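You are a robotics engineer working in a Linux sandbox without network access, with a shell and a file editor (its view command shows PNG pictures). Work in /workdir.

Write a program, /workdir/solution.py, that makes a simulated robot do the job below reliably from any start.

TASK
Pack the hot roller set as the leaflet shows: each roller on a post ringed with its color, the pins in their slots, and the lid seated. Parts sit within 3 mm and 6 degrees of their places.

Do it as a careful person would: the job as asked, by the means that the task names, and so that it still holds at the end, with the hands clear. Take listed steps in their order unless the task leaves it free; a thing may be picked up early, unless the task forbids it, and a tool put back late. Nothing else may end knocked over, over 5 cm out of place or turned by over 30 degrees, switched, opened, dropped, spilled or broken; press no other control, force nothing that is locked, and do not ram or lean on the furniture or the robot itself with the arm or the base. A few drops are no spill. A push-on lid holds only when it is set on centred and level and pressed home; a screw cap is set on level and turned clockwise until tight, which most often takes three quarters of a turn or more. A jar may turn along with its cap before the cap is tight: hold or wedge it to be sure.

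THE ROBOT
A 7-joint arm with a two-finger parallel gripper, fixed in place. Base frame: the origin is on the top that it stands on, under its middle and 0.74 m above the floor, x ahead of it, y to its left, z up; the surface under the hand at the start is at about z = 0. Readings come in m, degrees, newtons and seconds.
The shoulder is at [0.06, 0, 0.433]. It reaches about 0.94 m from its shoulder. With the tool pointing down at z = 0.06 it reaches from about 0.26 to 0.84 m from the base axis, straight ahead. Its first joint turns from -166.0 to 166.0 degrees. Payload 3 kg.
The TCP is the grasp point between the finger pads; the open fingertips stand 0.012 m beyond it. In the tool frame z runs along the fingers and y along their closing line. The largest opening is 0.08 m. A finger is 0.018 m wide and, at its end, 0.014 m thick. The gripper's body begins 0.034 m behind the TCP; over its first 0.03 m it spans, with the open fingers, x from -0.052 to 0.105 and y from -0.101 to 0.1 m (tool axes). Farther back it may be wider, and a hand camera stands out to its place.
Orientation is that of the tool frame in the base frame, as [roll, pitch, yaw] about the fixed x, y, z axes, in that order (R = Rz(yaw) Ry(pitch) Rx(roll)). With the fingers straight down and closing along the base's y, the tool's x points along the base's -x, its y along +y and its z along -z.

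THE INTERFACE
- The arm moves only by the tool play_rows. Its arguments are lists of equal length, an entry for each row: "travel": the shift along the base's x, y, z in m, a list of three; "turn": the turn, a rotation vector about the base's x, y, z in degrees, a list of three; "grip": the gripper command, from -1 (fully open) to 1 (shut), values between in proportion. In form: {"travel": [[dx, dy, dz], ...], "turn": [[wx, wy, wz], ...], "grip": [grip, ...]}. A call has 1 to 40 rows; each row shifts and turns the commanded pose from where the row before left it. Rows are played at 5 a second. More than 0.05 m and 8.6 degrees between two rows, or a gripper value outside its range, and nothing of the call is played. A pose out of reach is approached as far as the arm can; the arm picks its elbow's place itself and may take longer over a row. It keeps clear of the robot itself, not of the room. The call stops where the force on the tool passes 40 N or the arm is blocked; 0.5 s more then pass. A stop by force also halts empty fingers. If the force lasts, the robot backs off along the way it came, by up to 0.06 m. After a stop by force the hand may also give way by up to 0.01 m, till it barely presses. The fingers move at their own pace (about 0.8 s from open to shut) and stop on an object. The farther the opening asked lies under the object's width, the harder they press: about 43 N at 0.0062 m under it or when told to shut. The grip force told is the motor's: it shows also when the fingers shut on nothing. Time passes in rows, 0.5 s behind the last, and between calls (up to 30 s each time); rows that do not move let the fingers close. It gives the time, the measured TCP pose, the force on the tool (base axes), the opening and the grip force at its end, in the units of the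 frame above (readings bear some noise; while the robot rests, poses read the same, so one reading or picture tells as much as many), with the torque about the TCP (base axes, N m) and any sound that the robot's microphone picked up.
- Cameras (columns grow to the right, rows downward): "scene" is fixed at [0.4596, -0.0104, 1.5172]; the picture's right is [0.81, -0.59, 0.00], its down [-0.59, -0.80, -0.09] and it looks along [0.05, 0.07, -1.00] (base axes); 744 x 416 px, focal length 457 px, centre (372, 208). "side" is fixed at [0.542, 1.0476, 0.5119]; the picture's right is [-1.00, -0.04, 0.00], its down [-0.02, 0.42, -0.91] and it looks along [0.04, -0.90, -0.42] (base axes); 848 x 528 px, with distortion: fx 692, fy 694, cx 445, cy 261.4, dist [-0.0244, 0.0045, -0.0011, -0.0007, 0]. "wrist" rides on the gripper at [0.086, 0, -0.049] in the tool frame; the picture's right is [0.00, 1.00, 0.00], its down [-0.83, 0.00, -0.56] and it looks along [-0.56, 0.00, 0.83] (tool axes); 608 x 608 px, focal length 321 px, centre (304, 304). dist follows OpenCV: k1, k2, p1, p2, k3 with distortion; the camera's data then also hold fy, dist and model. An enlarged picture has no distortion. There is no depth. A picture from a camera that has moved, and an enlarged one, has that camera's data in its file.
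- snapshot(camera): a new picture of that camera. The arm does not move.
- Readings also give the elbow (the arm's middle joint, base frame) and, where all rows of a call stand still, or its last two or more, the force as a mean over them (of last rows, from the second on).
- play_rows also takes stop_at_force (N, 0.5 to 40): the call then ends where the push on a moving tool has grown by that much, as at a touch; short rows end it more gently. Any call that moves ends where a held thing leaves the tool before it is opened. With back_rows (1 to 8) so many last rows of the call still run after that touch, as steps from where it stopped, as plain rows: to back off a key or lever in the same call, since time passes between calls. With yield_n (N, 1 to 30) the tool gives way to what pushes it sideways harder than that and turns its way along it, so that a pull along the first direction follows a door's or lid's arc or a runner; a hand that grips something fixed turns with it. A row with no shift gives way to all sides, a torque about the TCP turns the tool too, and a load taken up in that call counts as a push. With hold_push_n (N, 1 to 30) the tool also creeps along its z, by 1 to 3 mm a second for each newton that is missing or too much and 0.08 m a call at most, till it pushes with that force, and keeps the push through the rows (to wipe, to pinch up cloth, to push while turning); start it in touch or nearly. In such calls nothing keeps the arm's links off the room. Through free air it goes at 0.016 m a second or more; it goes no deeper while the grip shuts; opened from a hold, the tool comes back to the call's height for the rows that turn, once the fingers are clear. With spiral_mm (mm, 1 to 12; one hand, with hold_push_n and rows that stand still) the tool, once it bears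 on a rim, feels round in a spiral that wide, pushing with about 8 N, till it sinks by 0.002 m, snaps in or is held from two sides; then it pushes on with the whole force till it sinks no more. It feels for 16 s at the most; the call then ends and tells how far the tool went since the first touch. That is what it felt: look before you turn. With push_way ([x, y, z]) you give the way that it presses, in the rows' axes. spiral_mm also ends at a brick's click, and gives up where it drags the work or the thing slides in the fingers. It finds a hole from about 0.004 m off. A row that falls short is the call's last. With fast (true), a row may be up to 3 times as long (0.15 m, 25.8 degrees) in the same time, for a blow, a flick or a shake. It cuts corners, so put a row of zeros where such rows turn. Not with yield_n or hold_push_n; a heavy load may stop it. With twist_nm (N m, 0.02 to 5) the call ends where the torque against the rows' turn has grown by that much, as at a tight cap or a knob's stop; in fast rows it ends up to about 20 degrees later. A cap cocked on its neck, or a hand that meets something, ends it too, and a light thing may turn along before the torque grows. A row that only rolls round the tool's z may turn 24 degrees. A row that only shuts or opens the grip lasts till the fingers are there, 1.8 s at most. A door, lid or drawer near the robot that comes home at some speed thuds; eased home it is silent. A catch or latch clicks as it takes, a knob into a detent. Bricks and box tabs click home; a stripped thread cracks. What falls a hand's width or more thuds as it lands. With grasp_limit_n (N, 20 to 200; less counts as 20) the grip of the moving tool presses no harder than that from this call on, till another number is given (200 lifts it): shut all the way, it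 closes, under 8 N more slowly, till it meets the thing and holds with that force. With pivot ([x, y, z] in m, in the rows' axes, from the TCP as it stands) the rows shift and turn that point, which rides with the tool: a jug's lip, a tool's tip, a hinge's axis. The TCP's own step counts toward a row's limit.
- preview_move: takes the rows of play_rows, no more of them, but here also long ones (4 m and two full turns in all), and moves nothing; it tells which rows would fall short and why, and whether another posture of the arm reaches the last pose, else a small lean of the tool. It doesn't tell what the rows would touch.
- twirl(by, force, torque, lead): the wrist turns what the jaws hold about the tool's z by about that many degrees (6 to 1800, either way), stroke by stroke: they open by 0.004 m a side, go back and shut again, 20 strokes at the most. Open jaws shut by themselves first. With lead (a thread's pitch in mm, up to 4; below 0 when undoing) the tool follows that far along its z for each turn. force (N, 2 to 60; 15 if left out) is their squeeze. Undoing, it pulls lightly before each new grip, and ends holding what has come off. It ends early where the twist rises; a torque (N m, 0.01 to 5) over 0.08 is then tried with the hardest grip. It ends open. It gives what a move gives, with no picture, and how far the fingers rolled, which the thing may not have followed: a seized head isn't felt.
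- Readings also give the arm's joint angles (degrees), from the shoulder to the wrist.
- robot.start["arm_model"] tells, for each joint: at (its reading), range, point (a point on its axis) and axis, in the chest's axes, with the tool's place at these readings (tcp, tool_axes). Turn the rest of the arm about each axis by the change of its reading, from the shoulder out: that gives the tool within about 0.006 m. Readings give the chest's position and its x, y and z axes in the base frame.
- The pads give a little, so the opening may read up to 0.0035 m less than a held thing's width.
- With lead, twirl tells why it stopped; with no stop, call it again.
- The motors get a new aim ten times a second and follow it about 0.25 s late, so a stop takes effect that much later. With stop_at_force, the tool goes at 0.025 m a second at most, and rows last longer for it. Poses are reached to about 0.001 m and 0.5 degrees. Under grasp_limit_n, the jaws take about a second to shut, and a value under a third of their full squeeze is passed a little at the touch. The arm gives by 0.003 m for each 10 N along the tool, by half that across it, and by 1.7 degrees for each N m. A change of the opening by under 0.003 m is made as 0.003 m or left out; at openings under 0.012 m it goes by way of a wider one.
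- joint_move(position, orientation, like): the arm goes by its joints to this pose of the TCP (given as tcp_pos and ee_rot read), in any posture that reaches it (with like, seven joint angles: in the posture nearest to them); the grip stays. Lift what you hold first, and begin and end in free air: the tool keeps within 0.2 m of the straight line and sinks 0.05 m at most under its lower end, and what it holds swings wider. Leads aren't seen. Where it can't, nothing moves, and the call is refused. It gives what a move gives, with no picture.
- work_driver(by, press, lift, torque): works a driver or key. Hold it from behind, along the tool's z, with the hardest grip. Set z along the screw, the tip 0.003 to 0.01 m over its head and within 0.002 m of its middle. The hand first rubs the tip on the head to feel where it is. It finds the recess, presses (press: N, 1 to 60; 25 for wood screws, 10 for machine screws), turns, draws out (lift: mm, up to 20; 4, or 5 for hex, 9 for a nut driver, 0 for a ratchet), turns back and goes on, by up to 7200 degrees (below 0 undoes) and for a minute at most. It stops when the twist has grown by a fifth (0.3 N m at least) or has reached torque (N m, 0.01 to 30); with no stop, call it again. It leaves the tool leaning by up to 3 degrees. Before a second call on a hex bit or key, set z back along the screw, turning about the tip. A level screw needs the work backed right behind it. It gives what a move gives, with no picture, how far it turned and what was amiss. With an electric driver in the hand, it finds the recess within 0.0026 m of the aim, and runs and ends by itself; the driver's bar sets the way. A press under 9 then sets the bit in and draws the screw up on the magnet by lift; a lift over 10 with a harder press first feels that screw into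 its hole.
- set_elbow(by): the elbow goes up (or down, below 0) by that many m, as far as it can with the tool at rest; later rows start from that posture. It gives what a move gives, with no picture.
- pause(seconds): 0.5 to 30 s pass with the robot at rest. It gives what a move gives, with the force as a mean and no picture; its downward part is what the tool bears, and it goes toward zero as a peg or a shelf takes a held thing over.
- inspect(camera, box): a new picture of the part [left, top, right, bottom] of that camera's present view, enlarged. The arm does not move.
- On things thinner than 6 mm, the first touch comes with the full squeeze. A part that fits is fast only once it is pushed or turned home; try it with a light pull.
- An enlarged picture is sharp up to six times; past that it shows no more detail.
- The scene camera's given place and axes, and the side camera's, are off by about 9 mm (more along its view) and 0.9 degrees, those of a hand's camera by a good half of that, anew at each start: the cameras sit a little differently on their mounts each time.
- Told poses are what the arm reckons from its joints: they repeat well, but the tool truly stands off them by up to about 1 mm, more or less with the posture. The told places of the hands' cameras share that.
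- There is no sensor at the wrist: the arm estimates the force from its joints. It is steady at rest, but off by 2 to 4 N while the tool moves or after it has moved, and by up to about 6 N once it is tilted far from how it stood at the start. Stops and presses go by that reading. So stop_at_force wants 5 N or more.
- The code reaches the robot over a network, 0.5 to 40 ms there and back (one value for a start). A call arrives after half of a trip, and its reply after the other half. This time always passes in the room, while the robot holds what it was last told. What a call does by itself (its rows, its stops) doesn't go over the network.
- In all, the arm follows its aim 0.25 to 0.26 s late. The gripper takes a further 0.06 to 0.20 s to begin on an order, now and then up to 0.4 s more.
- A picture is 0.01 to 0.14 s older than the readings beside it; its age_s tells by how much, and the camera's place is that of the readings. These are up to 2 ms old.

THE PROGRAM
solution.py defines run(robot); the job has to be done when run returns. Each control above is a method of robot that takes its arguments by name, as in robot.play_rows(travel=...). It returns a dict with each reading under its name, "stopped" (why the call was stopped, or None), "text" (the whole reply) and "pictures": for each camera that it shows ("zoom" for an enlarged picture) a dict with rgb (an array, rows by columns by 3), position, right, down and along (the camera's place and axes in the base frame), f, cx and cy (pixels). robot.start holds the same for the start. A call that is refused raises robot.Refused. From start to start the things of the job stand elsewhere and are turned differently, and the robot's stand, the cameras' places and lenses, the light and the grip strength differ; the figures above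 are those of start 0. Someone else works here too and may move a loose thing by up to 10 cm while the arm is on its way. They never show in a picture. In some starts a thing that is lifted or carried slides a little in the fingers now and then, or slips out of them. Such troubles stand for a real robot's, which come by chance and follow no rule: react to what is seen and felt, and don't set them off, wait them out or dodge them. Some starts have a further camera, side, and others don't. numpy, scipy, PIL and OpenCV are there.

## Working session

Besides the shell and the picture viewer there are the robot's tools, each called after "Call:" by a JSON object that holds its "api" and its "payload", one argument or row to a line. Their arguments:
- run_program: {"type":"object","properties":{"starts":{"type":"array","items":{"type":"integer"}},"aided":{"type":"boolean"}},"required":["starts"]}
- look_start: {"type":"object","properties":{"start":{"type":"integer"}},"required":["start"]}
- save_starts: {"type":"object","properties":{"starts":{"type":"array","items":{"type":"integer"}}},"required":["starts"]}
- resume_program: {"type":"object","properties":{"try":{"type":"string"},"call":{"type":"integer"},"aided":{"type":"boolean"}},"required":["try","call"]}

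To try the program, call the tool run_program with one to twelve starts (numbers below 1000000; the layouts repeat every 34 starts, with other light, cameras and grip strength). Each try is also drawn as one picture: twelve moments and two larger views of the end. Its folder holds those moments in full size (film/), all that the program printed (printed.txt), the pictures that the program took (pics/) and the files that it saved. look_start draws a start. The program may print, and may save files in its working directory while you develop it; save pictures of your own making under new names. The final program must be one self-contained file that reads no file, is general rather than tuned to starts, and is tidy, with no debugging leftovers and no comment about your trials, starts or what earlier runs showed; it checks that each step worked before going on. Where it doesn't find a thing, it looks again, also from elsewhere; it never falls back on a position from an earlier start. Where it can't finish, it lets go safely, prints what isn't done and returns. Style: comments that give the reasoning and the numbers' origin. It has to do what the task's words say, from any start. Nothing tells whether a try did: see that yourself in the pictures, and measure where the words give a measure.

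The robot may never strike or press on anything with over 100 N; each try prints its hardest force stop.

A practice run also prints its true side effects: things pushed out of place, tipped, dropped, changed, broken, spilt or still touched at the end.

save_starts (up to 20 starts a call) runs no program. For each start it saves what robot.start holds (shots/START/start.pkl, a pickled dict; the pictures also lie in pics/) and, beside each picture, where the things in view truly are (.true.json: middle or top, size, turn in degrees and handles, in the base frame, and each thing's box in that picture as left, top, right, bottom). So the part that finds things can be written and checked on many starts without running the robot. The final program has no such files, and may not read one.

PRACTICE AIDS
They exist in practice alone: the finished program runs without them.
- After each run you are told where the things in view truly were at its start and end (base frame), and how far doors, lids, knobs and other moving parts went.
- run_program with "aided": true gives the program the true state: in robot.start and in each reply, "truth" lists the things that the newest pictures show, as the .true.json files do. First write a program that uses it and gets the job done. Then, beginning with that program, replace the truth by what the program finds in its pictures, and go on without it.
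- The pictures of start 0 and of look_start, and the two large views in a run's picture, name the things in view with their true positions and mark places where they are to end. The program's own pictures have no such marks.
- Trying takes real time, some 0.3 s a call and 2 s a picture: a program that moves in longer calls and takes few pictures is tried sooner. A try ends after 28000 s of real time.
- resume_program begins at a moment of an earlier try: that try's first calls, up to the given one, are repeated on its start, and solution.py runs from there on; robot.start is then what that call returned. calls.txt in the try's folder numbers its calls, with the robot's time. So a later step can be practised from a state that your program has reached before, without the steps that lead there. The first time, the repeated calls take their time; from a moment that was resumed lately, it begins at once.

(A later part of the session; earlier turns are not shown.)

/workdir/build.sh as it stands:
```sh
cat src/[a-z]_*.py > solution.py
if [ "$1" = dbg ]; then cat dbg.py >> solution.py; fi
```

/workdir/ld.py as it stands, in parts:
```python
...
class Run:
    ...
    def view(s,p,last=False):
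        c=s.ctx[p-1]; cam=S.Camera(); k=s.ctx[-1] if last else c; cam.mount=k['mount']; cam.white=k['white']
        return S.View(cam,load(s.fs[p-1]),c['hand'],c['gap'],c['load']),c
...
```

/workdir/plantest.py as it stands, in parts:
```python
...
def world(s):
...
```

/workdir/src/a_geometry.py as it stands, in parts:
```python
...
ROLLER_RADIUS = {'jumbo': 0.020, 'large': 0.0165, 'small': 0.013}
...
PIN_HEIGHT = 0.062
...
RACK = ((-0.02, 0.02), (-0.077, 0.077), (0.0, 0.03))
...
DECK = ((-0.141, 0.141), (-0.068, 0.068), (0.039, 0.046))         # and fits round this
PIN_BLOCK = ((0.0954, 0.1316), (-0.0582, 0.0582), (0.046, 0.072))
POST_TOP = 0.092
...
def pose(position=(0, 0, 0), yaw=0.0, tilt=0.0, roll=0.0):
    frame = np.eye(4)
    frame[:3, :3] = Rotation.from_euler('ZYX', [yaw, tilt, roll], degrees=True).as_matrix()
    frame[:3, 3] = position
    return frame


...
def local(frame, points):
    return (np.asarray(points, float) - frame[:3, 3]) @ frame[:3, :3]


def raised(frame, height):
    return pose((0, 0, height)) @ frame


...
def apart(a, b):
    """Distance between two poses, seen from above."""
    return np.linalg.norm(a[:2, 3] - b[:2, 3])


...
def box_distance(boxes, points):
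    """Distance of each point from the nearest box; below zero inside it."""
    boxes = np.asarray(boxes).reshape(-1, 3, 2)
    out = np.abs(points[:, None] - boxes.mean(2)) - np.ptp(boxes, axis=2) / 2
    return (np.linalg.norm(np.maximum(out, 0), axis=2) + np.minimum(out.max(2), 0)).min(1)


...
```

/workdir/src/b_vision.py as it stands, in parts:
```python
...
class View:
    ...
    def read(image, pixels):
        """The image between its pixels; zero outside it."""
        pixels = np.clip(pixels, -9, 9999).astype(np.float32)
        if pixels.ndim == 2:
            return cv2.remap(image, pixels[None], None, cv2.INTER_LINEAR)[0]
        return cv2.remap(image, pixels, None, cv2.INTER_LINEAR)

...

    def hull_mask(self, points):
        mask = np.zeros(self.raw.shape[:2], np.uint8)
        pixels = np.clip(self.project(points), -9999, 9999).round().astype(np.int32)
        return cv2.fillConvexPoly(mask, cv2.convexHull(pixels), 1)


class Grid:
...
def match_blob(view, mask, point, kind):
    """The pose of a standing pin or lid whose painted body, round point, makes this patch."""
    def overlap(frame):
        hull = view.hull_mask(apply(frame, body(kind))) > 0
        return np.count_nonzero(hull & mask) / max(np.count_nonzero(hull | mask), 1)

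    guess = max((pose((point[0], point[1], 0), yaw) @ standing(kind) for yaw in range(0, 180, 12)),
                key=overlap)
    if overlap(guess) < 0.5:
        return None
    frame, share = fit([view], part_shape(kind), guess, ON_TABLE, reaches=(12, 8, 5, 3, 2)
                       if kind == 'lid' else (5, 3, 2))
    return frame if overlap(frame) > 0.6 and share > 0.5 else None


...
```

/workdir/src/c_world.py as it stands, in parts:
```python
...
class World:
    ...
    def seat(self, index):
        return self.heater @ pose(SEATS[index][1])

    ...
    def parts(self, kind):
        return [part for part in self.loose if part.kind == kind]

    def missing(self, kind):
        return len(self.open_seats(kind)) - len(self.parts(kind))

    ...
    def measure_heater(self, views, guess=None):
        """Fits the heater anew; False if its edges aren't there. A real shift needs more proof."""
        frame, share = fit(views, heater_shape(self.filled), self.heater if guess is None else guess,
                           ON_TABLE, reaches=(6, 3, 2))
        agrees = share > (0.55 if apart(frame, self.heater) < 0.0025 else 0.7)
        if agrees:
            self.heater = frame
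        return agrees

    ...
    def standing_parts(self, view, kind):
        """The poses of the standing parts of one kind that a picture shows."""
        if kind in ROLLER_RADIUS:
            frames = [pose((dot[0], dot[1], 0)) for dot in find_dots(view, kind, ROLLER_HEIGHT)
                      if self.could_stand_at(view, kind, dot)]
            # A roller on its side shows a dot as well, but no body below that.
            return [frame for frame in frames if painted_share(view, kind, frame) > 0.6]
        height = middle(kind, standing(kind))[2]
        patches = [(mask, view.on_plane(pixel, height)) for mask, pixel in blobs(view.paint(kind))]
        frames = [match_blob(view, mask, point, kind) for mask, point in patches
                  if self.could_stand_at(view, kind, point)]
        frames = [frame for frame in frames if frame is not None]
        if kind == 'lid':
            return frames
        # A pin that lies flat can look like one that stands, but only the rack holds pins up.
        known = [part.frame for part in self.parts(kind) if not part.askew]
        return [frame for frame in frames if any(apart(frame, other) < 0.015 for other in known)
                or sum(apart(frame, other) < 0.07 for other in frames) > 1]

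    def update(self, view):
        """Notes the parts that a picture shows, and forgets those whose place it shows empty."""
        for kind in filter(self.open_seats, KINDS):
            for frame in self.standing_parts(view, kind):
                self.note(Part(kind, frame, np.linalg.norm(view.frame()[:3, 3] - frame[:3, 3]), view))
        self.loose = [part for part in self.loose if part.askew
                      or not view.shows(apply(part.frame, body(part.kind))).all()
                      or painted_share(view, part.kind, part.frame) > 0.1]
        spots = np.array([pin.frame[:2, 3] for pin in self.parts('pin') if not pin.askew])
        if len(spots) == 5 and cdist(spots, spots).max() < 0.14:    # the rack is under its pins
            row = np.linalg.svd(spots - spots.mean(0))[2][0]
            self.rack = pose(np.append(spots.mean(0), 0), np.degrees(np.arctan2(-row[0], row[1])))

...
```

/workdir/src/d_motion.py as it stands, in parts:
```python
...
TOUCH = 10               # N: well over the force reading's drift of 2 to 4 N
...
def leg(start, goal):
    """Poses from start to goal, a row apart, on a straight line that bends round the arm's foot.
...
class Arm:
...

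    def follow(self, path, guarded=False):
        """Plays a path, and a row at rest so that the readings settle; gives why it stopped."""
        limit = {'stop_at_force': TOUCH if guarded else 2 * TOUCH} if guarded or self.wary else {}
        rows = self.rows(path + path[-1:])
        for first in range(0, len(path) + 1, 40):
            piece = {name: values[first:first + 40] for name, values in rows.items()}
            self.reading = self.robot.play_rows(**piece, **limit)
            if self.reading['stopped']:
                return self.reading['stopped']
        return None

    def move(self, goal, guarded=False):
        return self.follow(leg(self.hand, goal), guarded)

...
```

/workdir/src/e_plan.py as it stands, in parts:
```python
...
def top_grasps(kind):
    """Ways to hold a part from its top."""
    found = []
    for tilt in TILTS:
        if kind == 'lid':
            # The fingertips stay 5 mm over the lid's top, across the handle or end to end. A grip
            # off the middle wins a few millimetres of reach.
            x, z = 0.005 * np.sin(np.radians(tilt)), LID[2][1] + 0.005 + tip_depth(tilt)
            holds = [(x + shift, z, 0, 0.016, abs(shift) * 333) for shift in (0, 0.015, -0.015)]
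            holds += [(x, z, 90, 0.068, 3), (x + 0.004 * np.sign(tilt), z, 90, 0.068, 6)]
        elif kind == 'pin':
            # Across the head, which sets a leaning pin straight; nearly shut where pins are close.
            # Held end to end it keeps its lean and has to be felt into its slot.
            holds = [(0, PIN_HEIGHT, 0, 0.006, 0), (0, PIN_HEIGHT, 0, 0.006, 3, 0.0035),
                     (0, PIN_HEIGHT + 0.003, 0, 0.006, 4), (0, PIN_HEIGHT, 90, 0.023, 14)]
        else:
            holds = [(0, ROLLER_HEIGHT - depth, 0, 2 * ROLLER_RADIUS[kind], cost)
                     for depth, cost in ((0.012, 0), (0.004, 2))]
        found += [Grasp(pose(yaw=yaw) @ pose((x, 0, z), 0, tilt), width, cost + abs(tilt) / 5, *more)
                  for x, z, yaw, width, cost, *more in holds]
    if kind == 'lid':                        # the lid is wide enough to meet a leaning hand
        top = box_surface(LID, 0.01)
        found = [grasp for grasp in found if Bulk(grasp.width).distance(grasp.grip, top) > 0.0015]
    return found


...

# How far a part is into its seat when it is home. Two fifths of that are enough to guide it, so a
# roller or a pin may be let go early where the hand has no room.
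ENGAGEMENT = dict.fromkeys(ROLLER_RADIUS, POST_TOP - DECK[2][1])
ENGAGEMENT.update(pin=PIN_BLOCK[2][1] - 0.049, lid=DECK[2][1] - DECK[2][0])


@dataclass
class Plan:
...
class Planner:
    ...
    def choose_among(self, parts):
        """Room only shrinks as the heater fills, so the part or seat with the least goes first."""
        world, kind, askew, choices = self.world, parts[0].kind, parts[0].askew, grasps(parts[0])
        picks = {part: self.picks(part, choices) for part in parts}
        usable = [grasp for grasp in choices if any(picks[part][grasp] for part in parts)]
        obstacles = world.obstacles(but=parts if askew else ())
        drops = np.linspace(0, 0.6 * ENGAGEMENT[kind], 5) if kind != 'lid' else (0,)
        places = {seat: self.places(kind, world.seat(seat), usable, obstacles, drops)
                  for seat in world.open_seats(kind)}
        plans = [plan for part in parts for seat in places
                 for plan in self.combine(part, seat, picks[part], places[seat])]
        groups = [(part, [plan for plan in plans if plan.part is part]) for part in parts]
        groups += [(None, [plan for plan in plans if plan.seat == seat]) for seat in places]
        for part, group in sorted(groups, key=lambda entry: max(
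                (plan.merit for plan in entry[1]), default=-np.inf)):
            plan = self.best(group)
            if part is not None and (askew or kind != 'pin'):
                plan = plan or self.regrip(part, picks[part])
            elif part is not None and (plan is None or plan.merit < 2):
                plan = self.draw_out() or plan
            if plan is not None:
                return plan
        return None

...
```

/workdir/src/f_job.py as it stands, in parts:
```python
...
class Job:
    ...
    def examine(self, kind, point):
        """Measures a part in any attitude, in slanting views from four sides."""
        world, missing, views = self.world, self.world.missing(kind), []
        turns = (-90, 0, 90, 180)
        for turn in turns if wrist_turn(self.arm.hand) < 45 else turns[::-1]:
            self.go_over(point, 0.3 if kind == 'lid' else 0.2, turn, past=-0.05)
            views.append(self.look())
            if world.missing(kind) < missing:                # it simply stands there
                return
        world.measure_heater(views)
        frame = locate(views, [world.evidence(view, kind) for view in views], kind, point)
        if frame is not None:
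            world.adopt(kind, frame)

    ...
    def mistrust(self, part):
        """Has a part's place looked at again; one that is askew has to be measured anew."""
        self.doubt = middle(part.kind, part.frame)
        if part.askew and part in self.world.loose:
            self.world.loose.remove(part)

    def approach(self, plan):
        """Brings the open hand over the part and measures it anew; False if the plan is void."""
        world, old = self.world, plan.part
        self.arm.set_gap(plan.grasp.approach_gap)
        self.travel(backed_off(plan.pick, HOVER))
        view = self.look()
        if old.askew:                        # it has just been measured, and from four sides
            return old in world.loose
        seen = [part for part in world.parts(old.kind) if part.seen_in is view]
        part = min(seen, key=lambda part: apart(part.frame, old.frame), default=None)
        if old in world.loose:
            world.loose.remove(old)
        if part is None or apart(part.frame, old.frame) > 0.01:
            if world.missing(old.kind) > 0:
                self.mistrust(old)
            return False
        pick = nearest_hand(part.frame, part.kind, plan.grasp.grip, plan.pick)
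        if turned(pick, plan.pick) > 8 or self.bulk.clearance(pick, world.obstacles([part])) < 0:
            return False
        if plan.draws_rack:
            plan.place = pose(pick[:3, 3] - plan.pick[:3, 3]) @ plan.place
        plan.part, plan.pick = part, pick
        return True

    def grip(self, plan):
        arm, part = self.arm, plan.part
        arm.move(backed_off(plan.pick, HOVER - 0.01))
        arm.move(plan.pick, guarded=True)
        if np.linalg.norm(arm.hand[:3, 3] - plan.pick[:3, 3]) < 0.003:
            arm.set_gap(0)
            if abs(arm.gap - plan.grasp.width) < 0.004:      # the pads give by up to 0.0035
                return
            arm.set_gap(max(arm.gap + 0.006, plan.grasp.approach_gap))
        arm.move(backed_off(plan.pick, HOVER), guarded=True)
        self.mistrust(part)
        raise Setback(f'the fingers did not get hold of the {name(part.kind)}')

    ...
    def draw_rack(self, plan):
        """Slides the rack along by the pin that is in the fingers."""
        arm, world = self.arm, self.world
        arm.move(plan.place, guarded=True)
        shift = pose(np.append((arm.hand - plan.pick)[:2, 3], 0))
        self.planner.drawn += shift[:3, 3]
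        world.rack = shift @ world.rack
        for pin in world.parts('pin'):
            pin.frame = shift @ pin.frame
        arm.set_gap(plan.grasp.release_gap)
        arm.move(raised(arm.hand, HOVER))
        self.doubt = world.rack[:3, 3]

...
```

View /workdir/pics/m.png

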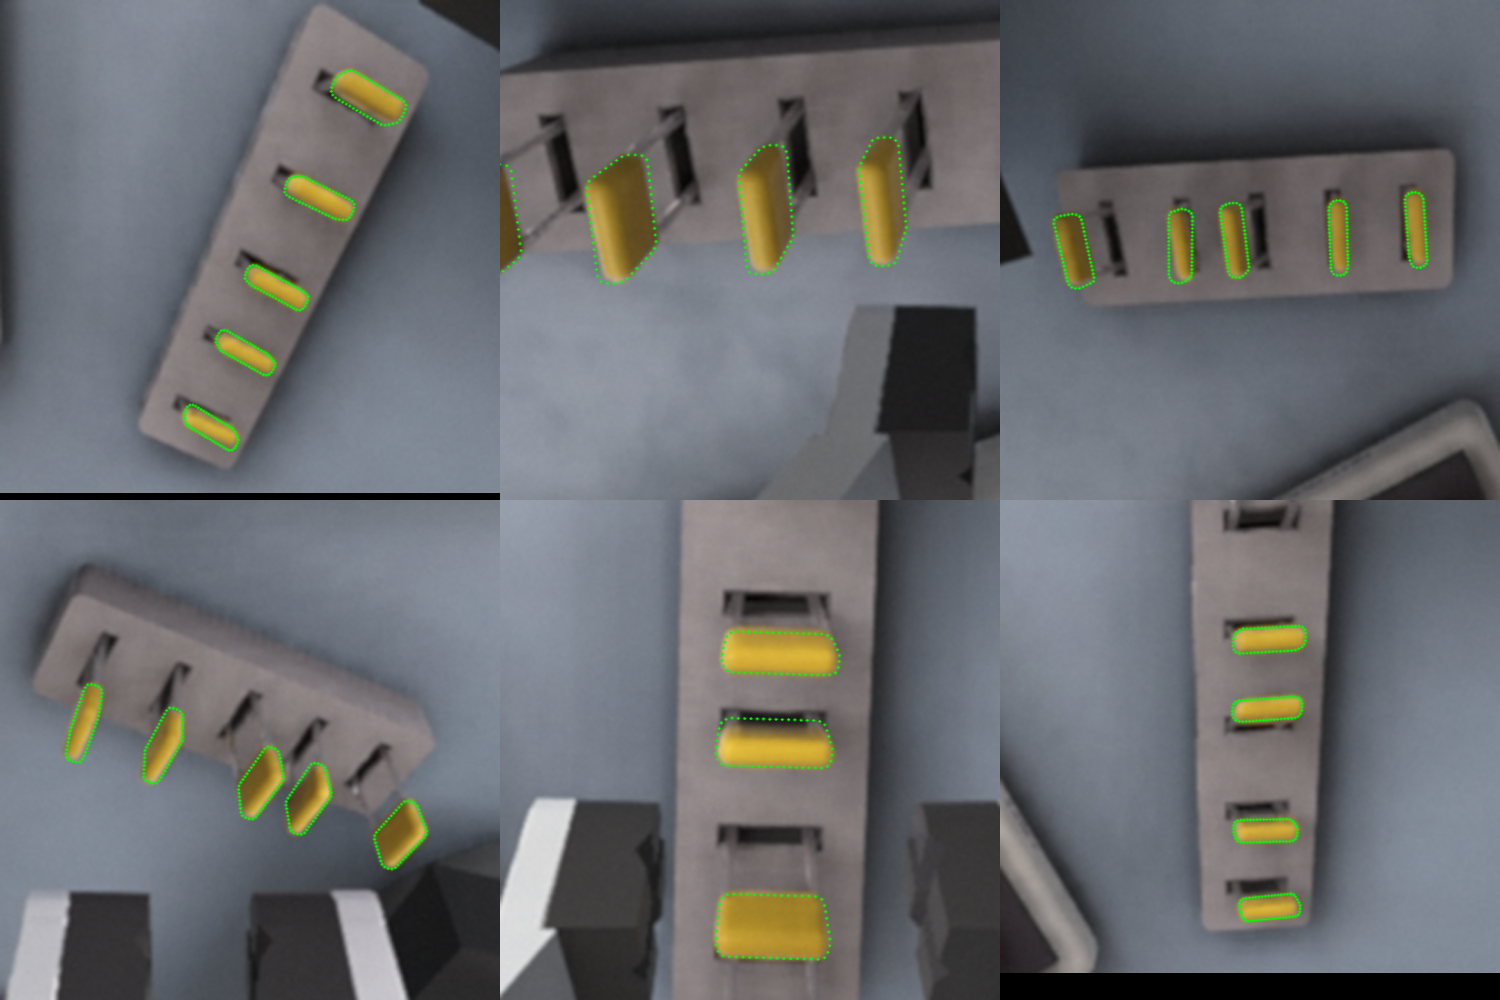

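```bash
cd /workdir && python3 - <<'EOF'
import re
def sub(f,a,b):
    s=open('src/'+f).read(); assert s.count(a)==1,(f,a,s.count(a)); open('src/'+f,'w').write(s.replace(a,b))
sub('b_vision.py',"""    return frame if overlap(frame) > 0.6 and share > 0.5 else None
""","""    # A pin may lean, and a glint may take the colour out of one of its faces.
    least_overlap, least_share = (0.55, 0.35) if kind == 'pin' else (0.6, 0.5)
    return frame if overlap(frame) > least_overlap and share > least_share else None
""")
sub('b_vision.py',"""    def hull_mask(self, points):""","""    def slant(self, point):
        \"\"\"How far off the vertical the camera sees a point.\"\"\"
        sight = self.frame()[:3, 3] - point
        return np.degrees(np.arctan2(np.hypot(*sight[:2]), sight[2]))

    def hull_mask(self, points):""")
sub('c_world.py',"""        agrees = share > (0.55 if apart(frame, self.heater) < 0.0025 else 0.7)
""","""        agrees = share > np.interp(apart(frame, self.heater), (0.001, 0.003), (0.4, 0.7))
""")
sub('c_world.py',"""        known = [part.frame for part in self.parts(kind) if not part.askew]
        return [frame for frame in frames if any(apart(frame, other) < 0.015 for other in known)
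                or sum(apart(frame, other) < 0.07 for other in frames) > 1]
""","""        return [frame for frame in frames if self.in_rack(frame)
                or sum(apart(frame, other) < 0.07 for other in frames) > 1]

    def in_rack(self, frame):
        \"\"\"Whether a pin stands where the rack or another standing pin was last seen.\"\"\"
        known = [part.frame for part in self.parts('pin') if not part.askew]
        return any(apart(frame, other) < 0.015 for other in known) or (
            self.rack is not None and box_distance(RACK, local(self.rack, frame[None, :3, 3])) < 0)
""")
sub('c_world.py',"""        self.loose = [part for part in self.loose if part.askew
                      or not view.shows""","""        # Seen at a slant, a part may only be hidden behind another.
        self.loose = [part for part in self.loose if part.askew
                      or view.slant(part.frame[:3, 3]) > 45
                      or not view.shows""")
sub('e_plan.py',"""(0, PIN_HEIGHT, 0, 0.006, 3, 0.0035),""","""(0, PIN_HEIGHT, 0, 0.006, 16, 0.0035),""")
sub('e_plan.py',"""        drops = np.linspace(0, 0.6 * ENGAGEMENT[kind], 5) if kind != 'lid' else (0,)
""","""        drops = np.linspace(0, 0.6 * ENGAGEMENT[kind], 5)[DROPS.get(kind, slice(None))]
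""")
sub('e_plan.py',"""        drops = np.linspace(0, 0.6 * ENGAGEMENT[kind], 5)[DROPS.get(kind, slice(None))]
        places = {seat: self.places(kind, world.seat(seat), usable, obstacles, drops)""","""        places = {seat: self.places(kind, world.seat(seat), usable, obstacles, DROPS[kind])""")
sub('e_plan.py',"""# How far a part is into its seat when it is home. Two fifths of that are enough to guide it, so a
# roller or a pin may be let go early where the hand has no room.
ENGAGEMENT = dict.fromkeys(ROLLER_RADIUS, POST_TOP - DECK[2][1])
ENGAGEMENT.update(pin=PIN_BLOCK[2][1] - 0.049, lid=DECK[2][1] - DECK[2][0])
""","""# How far a part is into its seat when it is home. Two fifths of that are enough to guide it, so a
# roller or a pin may be let go early where the hand has no room. A pin is never pushed to the
# bottom, which its wires would meet hard.
ENGAGEMENT = {'pin': 0.023, **dict.fromkeys(ROLLER_RADIUS, POST_TOP - DECK[2][1])}
DROPS = {kind: np.linspace(0, 0.6 * depth, 5) for kind, depth in ENGAGEMENT.items()}
DROPS.update(pin=DROPS['pin'][1:], lid=(0,))
""")
sub('f_job.py',"""        world.measure_heater(views)
        frame = locate""","""        if apart(pose(point), world.heater) < 0.25:          # the part may have struck it
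            world.measure_heater(views)
        frame = locate""")
sub('f_job.py',"""        if part is None or apart(part.frame, old.frame) > 0.01:
            if world.missing(old.kind) > 0:
                self.mistrust(old)
            return False
""","""        if part is None or apart(part.frame, old.frame) > 0.01:
            self.planner.mishaps.append(plan.pick)           # it may show better from elsewhere
            if world.missing(old.kind) > 0:
                self.mistrust(old)
            return False
""")
sub('f_job.py',"""        arm.move(plan.place, guarded=True)
        shift =""","""        # Off the slot's floor the pin doesn't press the rack onto the table.
        arm.move(raised(plan.pick, 0.004))
        arm.move(raised(plan.place, 0.006), 2 * TOUCH)
        shift =""")
sub('d_motion.py',"""    def follow(self, path, guarded=False):
        \"\"\"Plays a path, and a row at rest so that the readings settle; gives why it stopped.\"\"\"
        limit = {'stop_at_force': TOUCH if guarded else 2 * TOUCH} if guarded or self.wary else {}
""","""    def follow(self, path, force=None):
        \"\"\"Plays a path, and a row at rest so that the readings settle; gives why it stopped.

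        With a force to stop at, the arm goes slowly.
        \"\"\"
        limit = {'stop_at_force': force or 2 * TOUCH} if force or self.wary else {}
""")
sub('d_motion.py',"""    def move(self, goal, guarded=False):
        return self.follow(leg(self.hand, goal), guarded)""","""    def move(self, goal, force=None):
        return self.follow(leg(self.hand, goal), force)""")
s=open('src/f_job.py').read(); open('src/f_job.py','w').write(s.replace('guarded=True','TOUCH'))
s=open('dbg.py').read(); open('dbg.py','w').write(s)
EOF
grep -n "TOUCH" src/f_job.py; grep -n ENGAGEMENT src/*.py; sh build.sh; python3 -c "import solution"; time sh pt.sh 2 11 12 20 24 26 31 23
```

```text
231:        arm.move(plan.pick, TOUCH)
237:        arm.move(backed_off(plan.pick, HOVER), TOUCH)
257:        arm.move(raised(plan.place, 0.006), 2 * TOUCH)
271:        self.check_hold(self.arm.move(raised(plan.pick, 0.03), TOUCH))
309:            self.check_hold(arm.move(raised(goal, plan.drop - press), TOUCH))
327:            arm.move(raised(arm.hand, pick[2, 3] - arm.hand[2, 3]), TOUCH)
393:            self.arm.move(self.bulk.lifted(self.arm.hand, CRUISE + HOVER), TOUCH)
src/e_plan.py:127:ENGAGEMENT = {'pin': 0.023, **dict.fromkeys(ROLLER_RADIUS, POST_TOP - DECK[2][1])}
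src/e_plan.py:128:DROPS = {kind: np.linspace(0, 0.6 * depth, 5) for kind, depth in ENGAGEMENT.items()}
src/f_job.py:302:            limit = ENGAGEMENT[kind] - (0.005 if kind == 'pin' else 0.016)
2 sm:t30 pi:t50m-8 pi:Wt30m-9 pi:t40m-10 pi:Wt20m-7 pi:t30m-4 li:t10 27s
11 RACK[0, -30]t20 pi:t30 pi:t10m-1 pi:t30m-4 pi:t20m-6 pi:t20m0 34s
12 RACK[-26, -15]t10 pi:t10m0 pi:t20m-3 pi:t20m0 li:t10 35s
20 la:t10 pi:Wt30m-6 pi:Wt20m-7 pi:Wt20m-7 pi:t20m-2 29s
23 la:t30 pi:t30 pi:t10m0 23s
24 pi:t40m0 pi:t20m-4 pi:t40m-7 pi:t30m-9 pi:t30m-4 31s
26 ju:t30 ju:t30 la:t20 RACK[-26, 15]t20 pi:t40m-4 pi:t20m-3 pi:t30m-4 pi:t40m-10 pi:t40m-7 li:t10 24s
31 RACK[15, 26]t0 pi:t30 pi:W 33s
real	2m1.284s
user	3m48.798s
sys	0m6.761s
```

```bash
cd /workdir && sh build.sh dbg
```

```text
(no output)
```

Call:
{"api": "run_program", "payload": {
  "starts": [70,45,54,60,65,80,48,41],
  "aided": true
}}

```text
start 70: the program ran to its end; ended at 621 s after 508 calls; force stops 0; side effects: none; picture: runs/012_start70/film.png
truly, at the start (base frame, m): roller heater middle [0.272, 0.189, 0.046], turned -94.0 degrees; jumbo roller middle [0.167, -0.252, 0.031], turned -147.0 degrees; jumbo roller middle [0.33, -0.335, 0.031], turned 145.0 degrees; jumbo roller middle [0.354, -0.047, 0.031], turned -169.0 degrees; jumbo roller middle [0.449, 0.071, 0.031], turned -179.0 degrees; large roller middle [0.371, -0.139, 0.031], turned 111.0 degrees; large roller middle [0.446, -0.022, 0.031], turned -68.0 degrees; large roller middle [0.127, 0.247, 0.031], turned -125.0 degrees; small roller middle [0.435, -0.169, 0.031], turned 90.0 degrees; small roller middle [0.485, -0.232, 0.031], turned 112.0 degrees; roller pin middle [0.289, 0.426, 0.035], turned -97.0 degrees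; roller pin middle [0.319, 0.422, 0.035], turned -97.0 degrees; roller pin middle [0.349, 0.419, 0.035], turned -97.0 degrees; roller pin middle [0.375, 0.416, 0.035], turned -97.0 degrees; roller pin middle [0.405, 0.412, 0.035], turned -97.0 degrees; roller lid middle [0.401, 0.639, 0.051], turned 125.0 degrees
truly, at the end (base frame, m): roller heater middle [0.272, 0.189, 0.046], turned -94.0 degrees; jumbo roller middle [0.312, 0.296, 0.077], turned -31.0 degrees; jumbo roller middle [0.308, 0.241, 0.077], turned -114.0 degrees; jumbo roller middle [0.304, 0.186, 0.077], turned -128.0 degrees; jumbo roller middle [0.299, 0.131, 0.077], turned -168.0 degrees; large roller middle [0.239, 0.211, 0.077], turned -44.0 degrees; large roller middle [0.245, 0.305, 0.077], turned -26.0 degrees; large roller middle [0.242, 0.258, 0.077], turned -144.0 degrees; small roller middle [0.233, 0.127, 0.077], turned 146.0 degrees; small roller middle [0.235, 0.167, 0.077], turned -15.0 degrees; roller pin middle [0.215, 0.079, 0.08], turned 86.0 degrees; roller pin middle [0.265, 0.076, 0.08], turned -94.0 degrees; roller pin middle [0.289, 0.074, 0.08], turned -94.0 degrees; roller pin middle [0.241, 0.077, 0.08], turned 86.0 degrees; roller pin middle [0.313, 0.072, 0.08], turned -94.0 degrees; roller lid middle [0.273, 0.189, 0.09], turned 86.0 degrees
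Setback: the small roller slipped out of the fingers.
Setback: there is no free way for the arm.
Done: all rollers and pins are packed and the lid is seated.

start 45: the program ran to its end; ended at 826 s after 714 calls; force stops 0; side effects: none; picture: runs/012_start45/film.png
truly, at the start (base frame, m): roller heater middle [0.178, -0.348, 0.046], turned -162.0 degrees; jumbo roller middle [0.285, -0.784, 0.031], turned 73.0 degrees; jumbo roller middle [0.392, -0.65, 0.031], turned -79.0 degrees; jumbo roller middle [0.502, -0.661, 0.031], turned -131.0 degrees; jumbo roller middle [0.176, -0.652, 0.031], turned 176.0 degrees; large roller middle [0.171, -0.514, 0.031], turned 130.0 degrees; large roller middle [0.292, -0.524, 0.031], turned -97.0 degrees; large roller middle [0.454, -0.366, 0.031], turned 127.0 degrees; small roller middle [0.451, -0.46, 0.031], turned -41.0 degrees; small roller middle [0.349, -0.529, 0.031], turned -38.0 degrees; roller pin middle [0.168, -0.13, 0.035], turned -92.0 degrees; roller pin middle [0.198, -0.131, 0.035], turned -92.0 degrees; roller pin middle [0.228, -0.131, 0.035], turned -92.0 degrees; roller pin middle [0.255, -0.132, 0.035], turned -92.0 degrees; roller pin middle [0.285, -0.133, 0.035], turned -92.0 degrees; roller lid middle [0.38, 0.111, 0.051], turned -49.0 degrees
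truly, at the end (base frame, m): roller heater middle [0.178, -0.348, 0.046], turned -162.0 degrees; jumbo roller middle [0.24, -0.361, 0.077], turned 91.0 degrees; jumbo roller middle [0.293, -0.344, 0.077], turned -62.0 degrees; jumbo roller middle [0.136, -0.395, 0.077], turned -174.0 degrees; jumbo roller middle [0.188, -0.378, 0.077], turned -152.0 degrees; large roller middle [0.231, -0.294, 0.077], turned 133.0 degrees; large roller middle [0.187, -0.308, 0.077], turned -19.0 degrees; large roller middle [0.276, -0.279, 0.077], turned -155.0 degrees; small roller middle [0.145, -0.322, 0.077], turned -24.0 degrees; small roller middle [0.105, -0.335, 0.077], turned -4.0 degrees; roller pin middle [0.091, -0.271, 0.003], turned -82.0 degrees; roller pin middle [0.066, -0.4, 0.075], turned -134.0 degrees; roller pin middle [0.056, -0.335, 0.08], turned -162.0 degrees; roller pin middle [0.07, -0.381, 0.08], turned 18.0 degrees; roller pin middle [0.064, -0.36, 0.08], turned 19.0 degrees; roller lid middle [0.38, 0.111, 0.051], turned -49.0 degrees
Setback: a pin is not seated.
Setback: the fingers did not get hold of the pin.
Setback: the fingers did not get hold of the pin.
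Setback: a pin is not seated.
Setback: no grip leaves room for the pin.
Setback: no grip leaves room for the pin.
Setback: no grip leaves room for the pin.
Setback: no grip leaves room for the pin.
Setback: no grip leaves room for the pin.
Setback: no grip leaves room for the pin.
Setback: no grip leaves room for the pin.
Setback: no grip leaves room for the pin.
Not done; still to be packed: 2 x pin, 1 x lid.

start 54: the program ran to its end; ended at 534 s after 396 calls; force stops 0; side effects: none; picture: runs/012_start54/film.png
truly, at the start (base frame, m): roller heater middle [0.355, -0.089, 0.046], turned -142.0 degrees; jumbo roller middle [0.244, -0.391, 0.031], turned -83.0 degrees; jumbo roller middle [0.129, -0.201, 0.031], turned -167.0 degrees; jumbo roller middle [0.183, -0.453, 0.031], turned 4.0 degrees; jumbo roller middle [0.174, -0.286, 0.031], turned -159.0 degrees; large roller middle [0.148, -0.386, 0.031], turned 26.0 degrees; large roller middle [0.046, -0.213, 0.031], turned 71.0 degrees; large roller middle [0.287, 0.082, 0.031], turned -41.0 degrees; small roller middle [-0.015, -0.461, 0.031], turned -11.0 degrees; small roller middle [0.376, -0.264, 0.031], turned 169.0 degrees; roller pin middle [0.399, 0.165, 0.035], turned -134.0 degrees; roller pin middle [0.421, 0.144, 0.035], turned -134.0 degrees; roller pin middle [0.442, 0.123, 0.035], turned -134.0 degrees; roller pin middle [0.461, 0.104, 0.035], turned -134.0 degrees; roller pin middle [0.483, 0.083, 0.035], turned -134.0 degrees; roller lid middle [0.663, 0.209, 0.051], turned -158.0 degrees
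truly, at the end (base frame, m): roller heater middle [0.355, -0.089, 0.046], turned -142.0 degrees; jumbo roller middle [0.375, -0.114, 0.077], turned -45.0 degrees; jumbo roller middle [0.418, -0.081, 0.077], turned -113.0 degrees; jumbo roller middle [0.332, -0.149, 0.077], turned 57.0 degrees; jumbo roller middle [0.461, -0.047, 0.077], turned -105.0 degrees; large roller middle [0.349, -0.05, 0.077], turned 139.0 degrees; large roller middle [0.423, 0.008, 0.077], turned 139.0 degrees; large roller middle [0.386, -0.021, 0.077], turned -18.0 degrees; small roller middle [0.282, -0.102, 0.077], turned 57.0 degrees; small roller middle [0.315, -0.078, 0.077], turned -167.0 degrees; roller pin middle [0.253, -0.142, 0.08], turned -142.0 degrees; roller pin middle [0.236, -0.121, 0.08], turned 38.0 degrees; roller pin middle [0.282, -0.179, 0.08], turned -141.0 degrees; roller pin middle [0.266, -0.159, 0.08], turned 38.0 degrees; roller pin middle [0.298, -0.198, 0.08], turned -142.0 degrees; roller lid middle [0.356, -0.09, 0.09], turned -142.0 degrees
Done: all rollers and pins are packed and the lid is seated.

start 60: the program ran to its end; ended at 385 s after 311 calls; force stops 0; side effects: none; picture: runs/012_start60/film.png
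truly, at the start (base frame, m): roller heater middle [0.336, -0.056, 0.046], turned 41.0 degrees; jumbo roller middle [0.7, -0.218, 0.031], turned -121.0 degrees; jumbo roller middle [0.687, -0.089, 0.031], turned 65.0 degrees; jumbo roller middle [0.87, -0.192, 0.031], turned 135.0 degrees; jumbo roller middle [0.826, -0.136, 0.031], turned -130.0 degrees; large roller middle [0.523, -0.052, 0.031], turned 159.0 degrees; large roller middle [0.43, -0.164, 0.031], turned -143.0 degrees; large roller middle [0.547, -0.134, 0.031], turned 107.0 degrees; small roller middle [0.468, -0.241, 0.031], turned -122.0 degrees; small roller middle [0.61, -0.406, 0.031], turned 15.0 degrees; roller pin middle [0.229, 0.039, 0.035], turned -22.0 degrees; roller pin middle [0.24, 0.067, 0.035], turned -22.0 degrees; roller pin middle [0.252, 0.094, 0.035], turned -22.0 degrees; roller pin middle [0.262, 0.119, 0.035], turned -22.0 degrees; roller pin middle [0.273, 0.147, 0.035], turned -22.0 degrees; roller lid middle [0.252, 0.384, 0.051], turned -126.0 degrees
truly, at the end (base frame, m): roller heater middle [0.336, -0.056, 0.046], turned 41.0 degrees; jumbo roller middle [0.273, -0.068, 0.077], turned -125.0 degrees; jumbo roller middle [0.232, -0.104, 0.077], turned 31.0 degrees; jumbo roller middle [0.357, 0.005, 0.077], turned 12.0 degrees; jumbo roller middle [0.315, -0.032, 0.077], turned 152.0 degrees; large roller middle [0.344, -0.096, 0.077], turned -160.0 degrees; large roller middle [0.309, -0.127, 0.077], turned -147.0 degrees; large roller middle [0.273, -0.157, 0.077], turned 118.0 degrees; small roller middle [0.407, -0.039, 0.077], turned -95.0 degrees; small roller middle [0.377, -0.066, 0.077], turned 41.0 degrees; roller pin middle [0.208, 0.05, 0.035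], turned -21.0 degrees; roller pin middle [0.217, 0.074, 0.035], turned -21.0 degrees; roller pin middle [0.228, 0.103, 0.035], turned -21.0 degrees; roller pin middle [0.238, 0.13, 0.035], turned -21.0 degrees; roller pin middle [0.249, 0.162, 0.035], turned -24.0 degrees; roller lid middle [0.252, 0.384, 0.051], turned -126.0 degrees
Setback: the fingers did not get hold of the pin.
Setback: there is no place to look from.
Setback: the fingers did not get hold of the pin.
Setback: there is no place to look from.
Setback: the fingers did not get hold of the pin.
Setback: there is no place to look from.
Setback: the fingers did not get hold of the pin.
Setback: there is no place to look from.
Setback: the fingers did not get hold of the pin.
Setback: there is no place to look from.
Setback: the fingers did not get hold of the pin.
Setback: there is no place to look from.
Setback: the fingers did not get hold of the pin.
Not done; still to be packed: 5 x pin, 1 x lid.

start 65: the program ran to its end; ended at 733 s after 636 calls; force stops 0; side effects: none; picture: runs/012_start65/film.png
truly, at the start (base frame, m): roller heater middle [0.413, -0.015, 0.046], turned -46.0 degrees; jumbo roller middle [0.71, -0.195, 0.031], turned 60.0 degrees; jumbo roller middle [0.308, -0.109, 0.031], turned 11.0 degrees; jumbo roller middle [0.579, -0.308, 0.031], turned -44.0 degrees; jumbo roller middle [0.744, -0.117, 0.031], turned -60.0 degrees; large roller middle [0.511, 0.091, 0.031], turned -92.0 degrees; large roller middle [0.635, -0.151, 0.031], turned -131.0 degrees; large roller middle [0.782, -0.387, 0.031], turned -125.0 degrees; small roller middle [0.673, -0.082, 0.031], turned 118.0 degrees; small roller middle [0.821, -0.135, 0.031], turned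 127.0 degrees; roller pin middle [0.245, 0.128, 0.035], turned -48.0 degrees; roller pin middle [0.267, 0.148, 0.035], turned -48.0 degrees; roller pin middle [0.29, 0.168, 0.035], turned -48.0 degrees; roller pin middle [0.309, 0.186, 0.035], turned -48.0 degrees; roller pin middle [0.332, 0.206, 0.035], turned -48.0 degrees; roller lid middle [0.247, 0.361, 0.051], turned -151.0 degrees
truly, at the end (base frame, m): roller heater middle [0.413, -0.015, 0.046], turned -46.0 degrees; jumbo roller middle [0.474, -0.032, 0.077], turned 45.0 degrees; jumbo roller middle [0.436, 0.007, 0.077], turned 11.0 degrees; jumbo roller middle [0.398, 0.046, 0.077], turned -30.0 degrees; jumbo roller middle [0.359, 0.086, 0.077], turned -76.0 degrees; large roller middle [0.31, 0.043, 0.077], turned -108.0 degrees; large roller middle [0.342, 0.009, 0.077], turned -148.0 degrees; large roller middle [0.374, -0.025, 0.077], turned -21.0 degrees; small roller middle [0.405, -0.056, 0.077], turned 89.0 degrees; small roller middle [0.434, -0.085, 0.077], turned 35.0 degrees; roller pin middle [0.459, -0.129, 0.08], turned -46.0 degrees; roller pin middle [0.476, -0.111, 0.08], turned -46.0 degrees; roller pin middle [0.537, -0.053, 0.073], turned -47.0 degrees; roller pin middle [0.511, -0.079, 0.08], turned 134.0 degrees; roller pin middle [0.493, -0.095, 0.08], turned 134.0 degrees; roller lid middle [0.247, 0.361, 0.051], turned -151.0 degrees
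Setback: no grip leaves room for the jumbo roller.
Setback: a pin is not seated.
Setback: no grip leaves room for the pin.
Setback: no grip leaves room for the pin.
Setback: no grip leaves room for the pin.
Setback: no grip leaves room for the pin.
Setback: no grip leaves room for the pin.
Setback: no grip leaves room for the pin.
Setback: no grip leaves room for the pin.
Setback: no grip leaves room for the pin.
Not done; still to be packed: 1 x pin, 1 x lid.

start 80: the program ran to its end; ended at 618 s after 536 calls; force stops 0; side effects: none; picture: runs/012_start80/film.png
truly, at the start (base frame, m): roller heater middle [0.397, -0.333, 0.046], turned -95.0 degrees; jumbo roller middle [0.32, -0.781, 0.031], turned 27.0 degrees; jumbo roller middle [0.389, -0.659, 0.031], turned -46.0 degrees; jumbo roller middle [0.512, -0.537, 0.031], turned 31.0 degrees; jumbo roller middle [0.134, -0.757, 0.031], turned 157.0 degrees; large roller middle [0.223, -0.349, 0.031], turned -133.0 degrees; large roller middle [0.133, -0.608, 0.031], turned -54.0 degrees; large roller middle [0.23, -0.456, 0.031], turned -179.0 degrees; small roller middle [0.157, -0.442, 0.031], turned -70.0 degrees; small roller middle [0.479, -0.672, 0.031], turned 12.0 degrees; roller pin middle [0.147, -0.206, 0.035], turned -83.0 degrees; roller pin middle [0.177, -0.202, 0.035], turned -83.0 degrees; roller pin middle [0.207, -0.198, 0.035], turned -83.0 degrees; roller pin middle [0.233, -0.195, 0.035], turned -83.0 degrees; roller pin middle [0.263, -0.191, 0.035], turned -83.0 degrees; roller lid middle [0.328, 0.085, 0.051], turned -25.0 degrees
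truly, at the end (base frame, m): roller heater middle [0.397, -0.333, 0.046], turned -95.0 degrees; jumbo roller middle [0.439, -0.226, 0.077], turned 68.0 degrees; jumbo roller middle [0.434, -0.282, 0.077], turned -51.0 degrees; jumbo roller middle [0.424, -0.39, 0.077], turned -5.0 degrees; jumbo roller middle [0.429, -0.335, 0.077], turned 168.0 degrees; large roller middle [0.372, -0.217, 0.077], turned -122.0 degrees; large roller middle [0.368, -0.264, 0.077], turned -58.0 degrees; large roller middle [0.364, -0.31, 0.077], turned 160.0 degrees; small roller middle [0.36, -0.354, 0.077], turned -75.0 degrees; small roller middle [0.357, -0.395, 0.077], turned 7.0 degrees; roller pin middle [0.386, -0.446, 0.08], turned -95.0 degrees; roller pin middle [0.412, -0.448, 0.08], turned -95.0 degrees; roller pin middle [0.514, -0.447, 0.012], turned 38.0 degrees; roller pin middle [0.362, -0.444, 0.08], turned -95.0 degrees; roller pin middle [0.34, -0.442, 0.08], turned -95.0 degrees; roller lid middle [0.328, 0.085, 0.051], turned -25.0 degrees
Setback: a pin is not seated.
Setback: no grip leaves room for the pin.
Setback: no grip leaves room for the pin.
Setback: no grip leaves room for the pin.
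Setback: no grip leaves room for the pin.
Setback: no grip leaves room for the pin.
Setback: no grip leaves room for the pin.
Setback: no grip leaves room for the pin.
Setback: no grip leaves room for the pin.
Not done; still to be packed: 1 x pin, 1 x lid.

start 48: the program ran to its end; ended at 483 s after 364 calls; force stops 0; side effects: none; picture: runs/012_start48/film.png
truly, at the start (base frame, m): roller heater middle [0.317, 0.146, 0.046], turned -10.0 degrees; jumbo roller middle [0.279, -0.1, 0.031], turned 106.0 degrees; jumbo roller middle [0.21, -0.358, 0.031], turned -108.0 degrees; jumbo roller middle [0.354, -0.215, 0.031], turned -86.0 degrees; jumbo roller middle [0.387, -0.325, 0.031], turned -130.0 degrees; large roller middle [0.213, -0.006, 0.031], turned -110.0 degrees; large roller middle [0.189, -0.18, 0.031], turned 164.0 degrees; large roller middle [0.247, -0.172, 0.031], turned -16.0 degrees; small roller middle [0.336, -0.088, 0.031], turned 106.0 degrees; small roller middle [0.416, -0.124, 0.031], turned 125.0 degrees; roller pin middle [0.233, 0.322, 0.035], turned -102.0 degrees; roller pin middle [0.263, 0.316, 0.035], turned -102.0 degrees; roller pin middle [0.292, 0.31, 0.035], turned -102.0 degrees; roller pin middle [0.318, 0.305, 0.035], turned -102.0 degrees; roller pin middle [0.347, 0.299, 0.035], turned -102.0 degrees; roller lid middle [0.325, 0.534, 0.051], turned -105.0 degrees
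truly, at the end (base frame, m): roller heater middle [0.317, 0.146, 0.046], turned -10.0 degrees; jumbo roller middle [0.377, 0.169, 0.077], turned 171.0 degrees; jumbo roller middle [0.269, 0.187, 0.077], turned -28.0 degrees; jumbo roller middle [0.214, 0.197, 0.077], turned 9.0 degrees; jumbo roller middle [0.322, 0.178, 0.077], turned -65.0 degrees; large roller middle [0.292, 0.115, 0.077], turned -151.0 degrees; large roller middle [0.199, 0.13, 0.077], turned -131.0 degrees; large roller middle [0.245, 0.123, 0.077], turned 32.0 degrees; small roller middle [0.375, 0.101, 0.077], turned 65.0 degrees; small roller middle [0.335, 0.108, 0.077], turned 145.0 degrees; roller pin middle [0.429, 0.128, 0.08], turned 170.0 degrees; roller pin middle [0.432, 0.149, 0.08], turned 170.0 degrees; roller pin middle [0.437, 0.176, 0.08], turned -10.0 degrees; roller pin middle [0.421, 0.081, 0.08], turned 170.0 degrees; roller pin middle [0.425, 0.105, 0.08], turned 170.0 degrees; roller lid middle [0.316, 0.147, 0.09], turned 170.0 degrees
Done: all rollers and pins are packed and the lid is seated.

start 41: the program ran to its end; ended at 457 s after 364 calls; force stops 0; side effects: none; picture: runs/012_start41/film.png
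truly, at the start (base frame, m): roller heater middle [0.382, 0.033, 0.046], turned 38.0 degrees; jumbo roller middle [0.174, -0.198, 0.031], turned 171.0 degrees; jumbo roller middle [0.184, -0.074, 0.031], turned 19.0 degrees; jumbo roller middle [0.248, -0.172, 0.031], turned -37.0 degrees; jumbo roller middle [0.108, -0.37, 0.031], turned 111.0 degrees; large roller middle [0.224, -0.249, 0.031], turned -108.0 degrees; large roller middle [0.278, -0.279, 0.031], turned -35.0 degrees; large roller middle [0.341, -0.238, 0.031], turned 11.0 degrees; small roller middle [0.328, -0.45, 0.031], turned -143.0 degrees; small roller middle [0.301, -0.385, 0.031], turned -33.0 degrees; roller pin middle [0.513, 0.194, 0.035], turned -133.0 degrees; roller pin middle [0.536, 0.174, 0.035], turned -133.0 degrees; roller pin middle [0.558, 0.154, 0.035], turned -133.0 degrees; roller pin middle [0.577, 0.135, 0.035], turned -133.0 degrees; roller pin middle [0.599, 0.115, 0.035], turned -133.0 degrees; roller lid middle [0.722, 0.258, 0.051], turned -6.0 degrees
truly, at the end (base frame, m): roller heater middle [0.382, 0.033, 0.046], turned 38.0 degrees; jumbo roller middle [0.319, 0.025, 0.077], turned -151.0 degrees; jumbo roller middle [0.406, 0.092, 0.077], turned 56.0 degrees; jumbo roller middle [0.363, 0.058, 0.077], turned 16.0 degrees; jumbo roller middle [0.275, -0.009, 0.077], turned -168.0 degrees; large roller middle [0.388, -0.007, 0.077], turned -22.0 degrees; large roller middle [0.351, -0.035, 0.077], turned -13.0 degrees; large roller middle [0.313, -0.065, 0.077], turned 34.0 degrees; small roller middle [0.456, 0.045, 0.077], turned -90.0 degrees; small roller middle [0.423, 0.019, 0.077], turned 36.0 degrees; roller pin middle [0.487, 0.081, 0.08],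 turned -142.0 degrees; roller pin middle [0.458, 0.12, 0.08], turned -142.0 degrees; roller pin middle [0.502, 0.063, 0.08], turned -142.0 degrees; roller pin middle [0.443, 0.139, 0.08], turned -142.0 degrees; roller pin middle [0.473, 0.101, 0.08], turned -142.0 degrees; roller lid middle [0.383, 0.033, 0.09], turned 38.0 degrees
Setback: the lid slipped out of the fingers.
Done: all rollers and pins are packed and the lid is seated.
```

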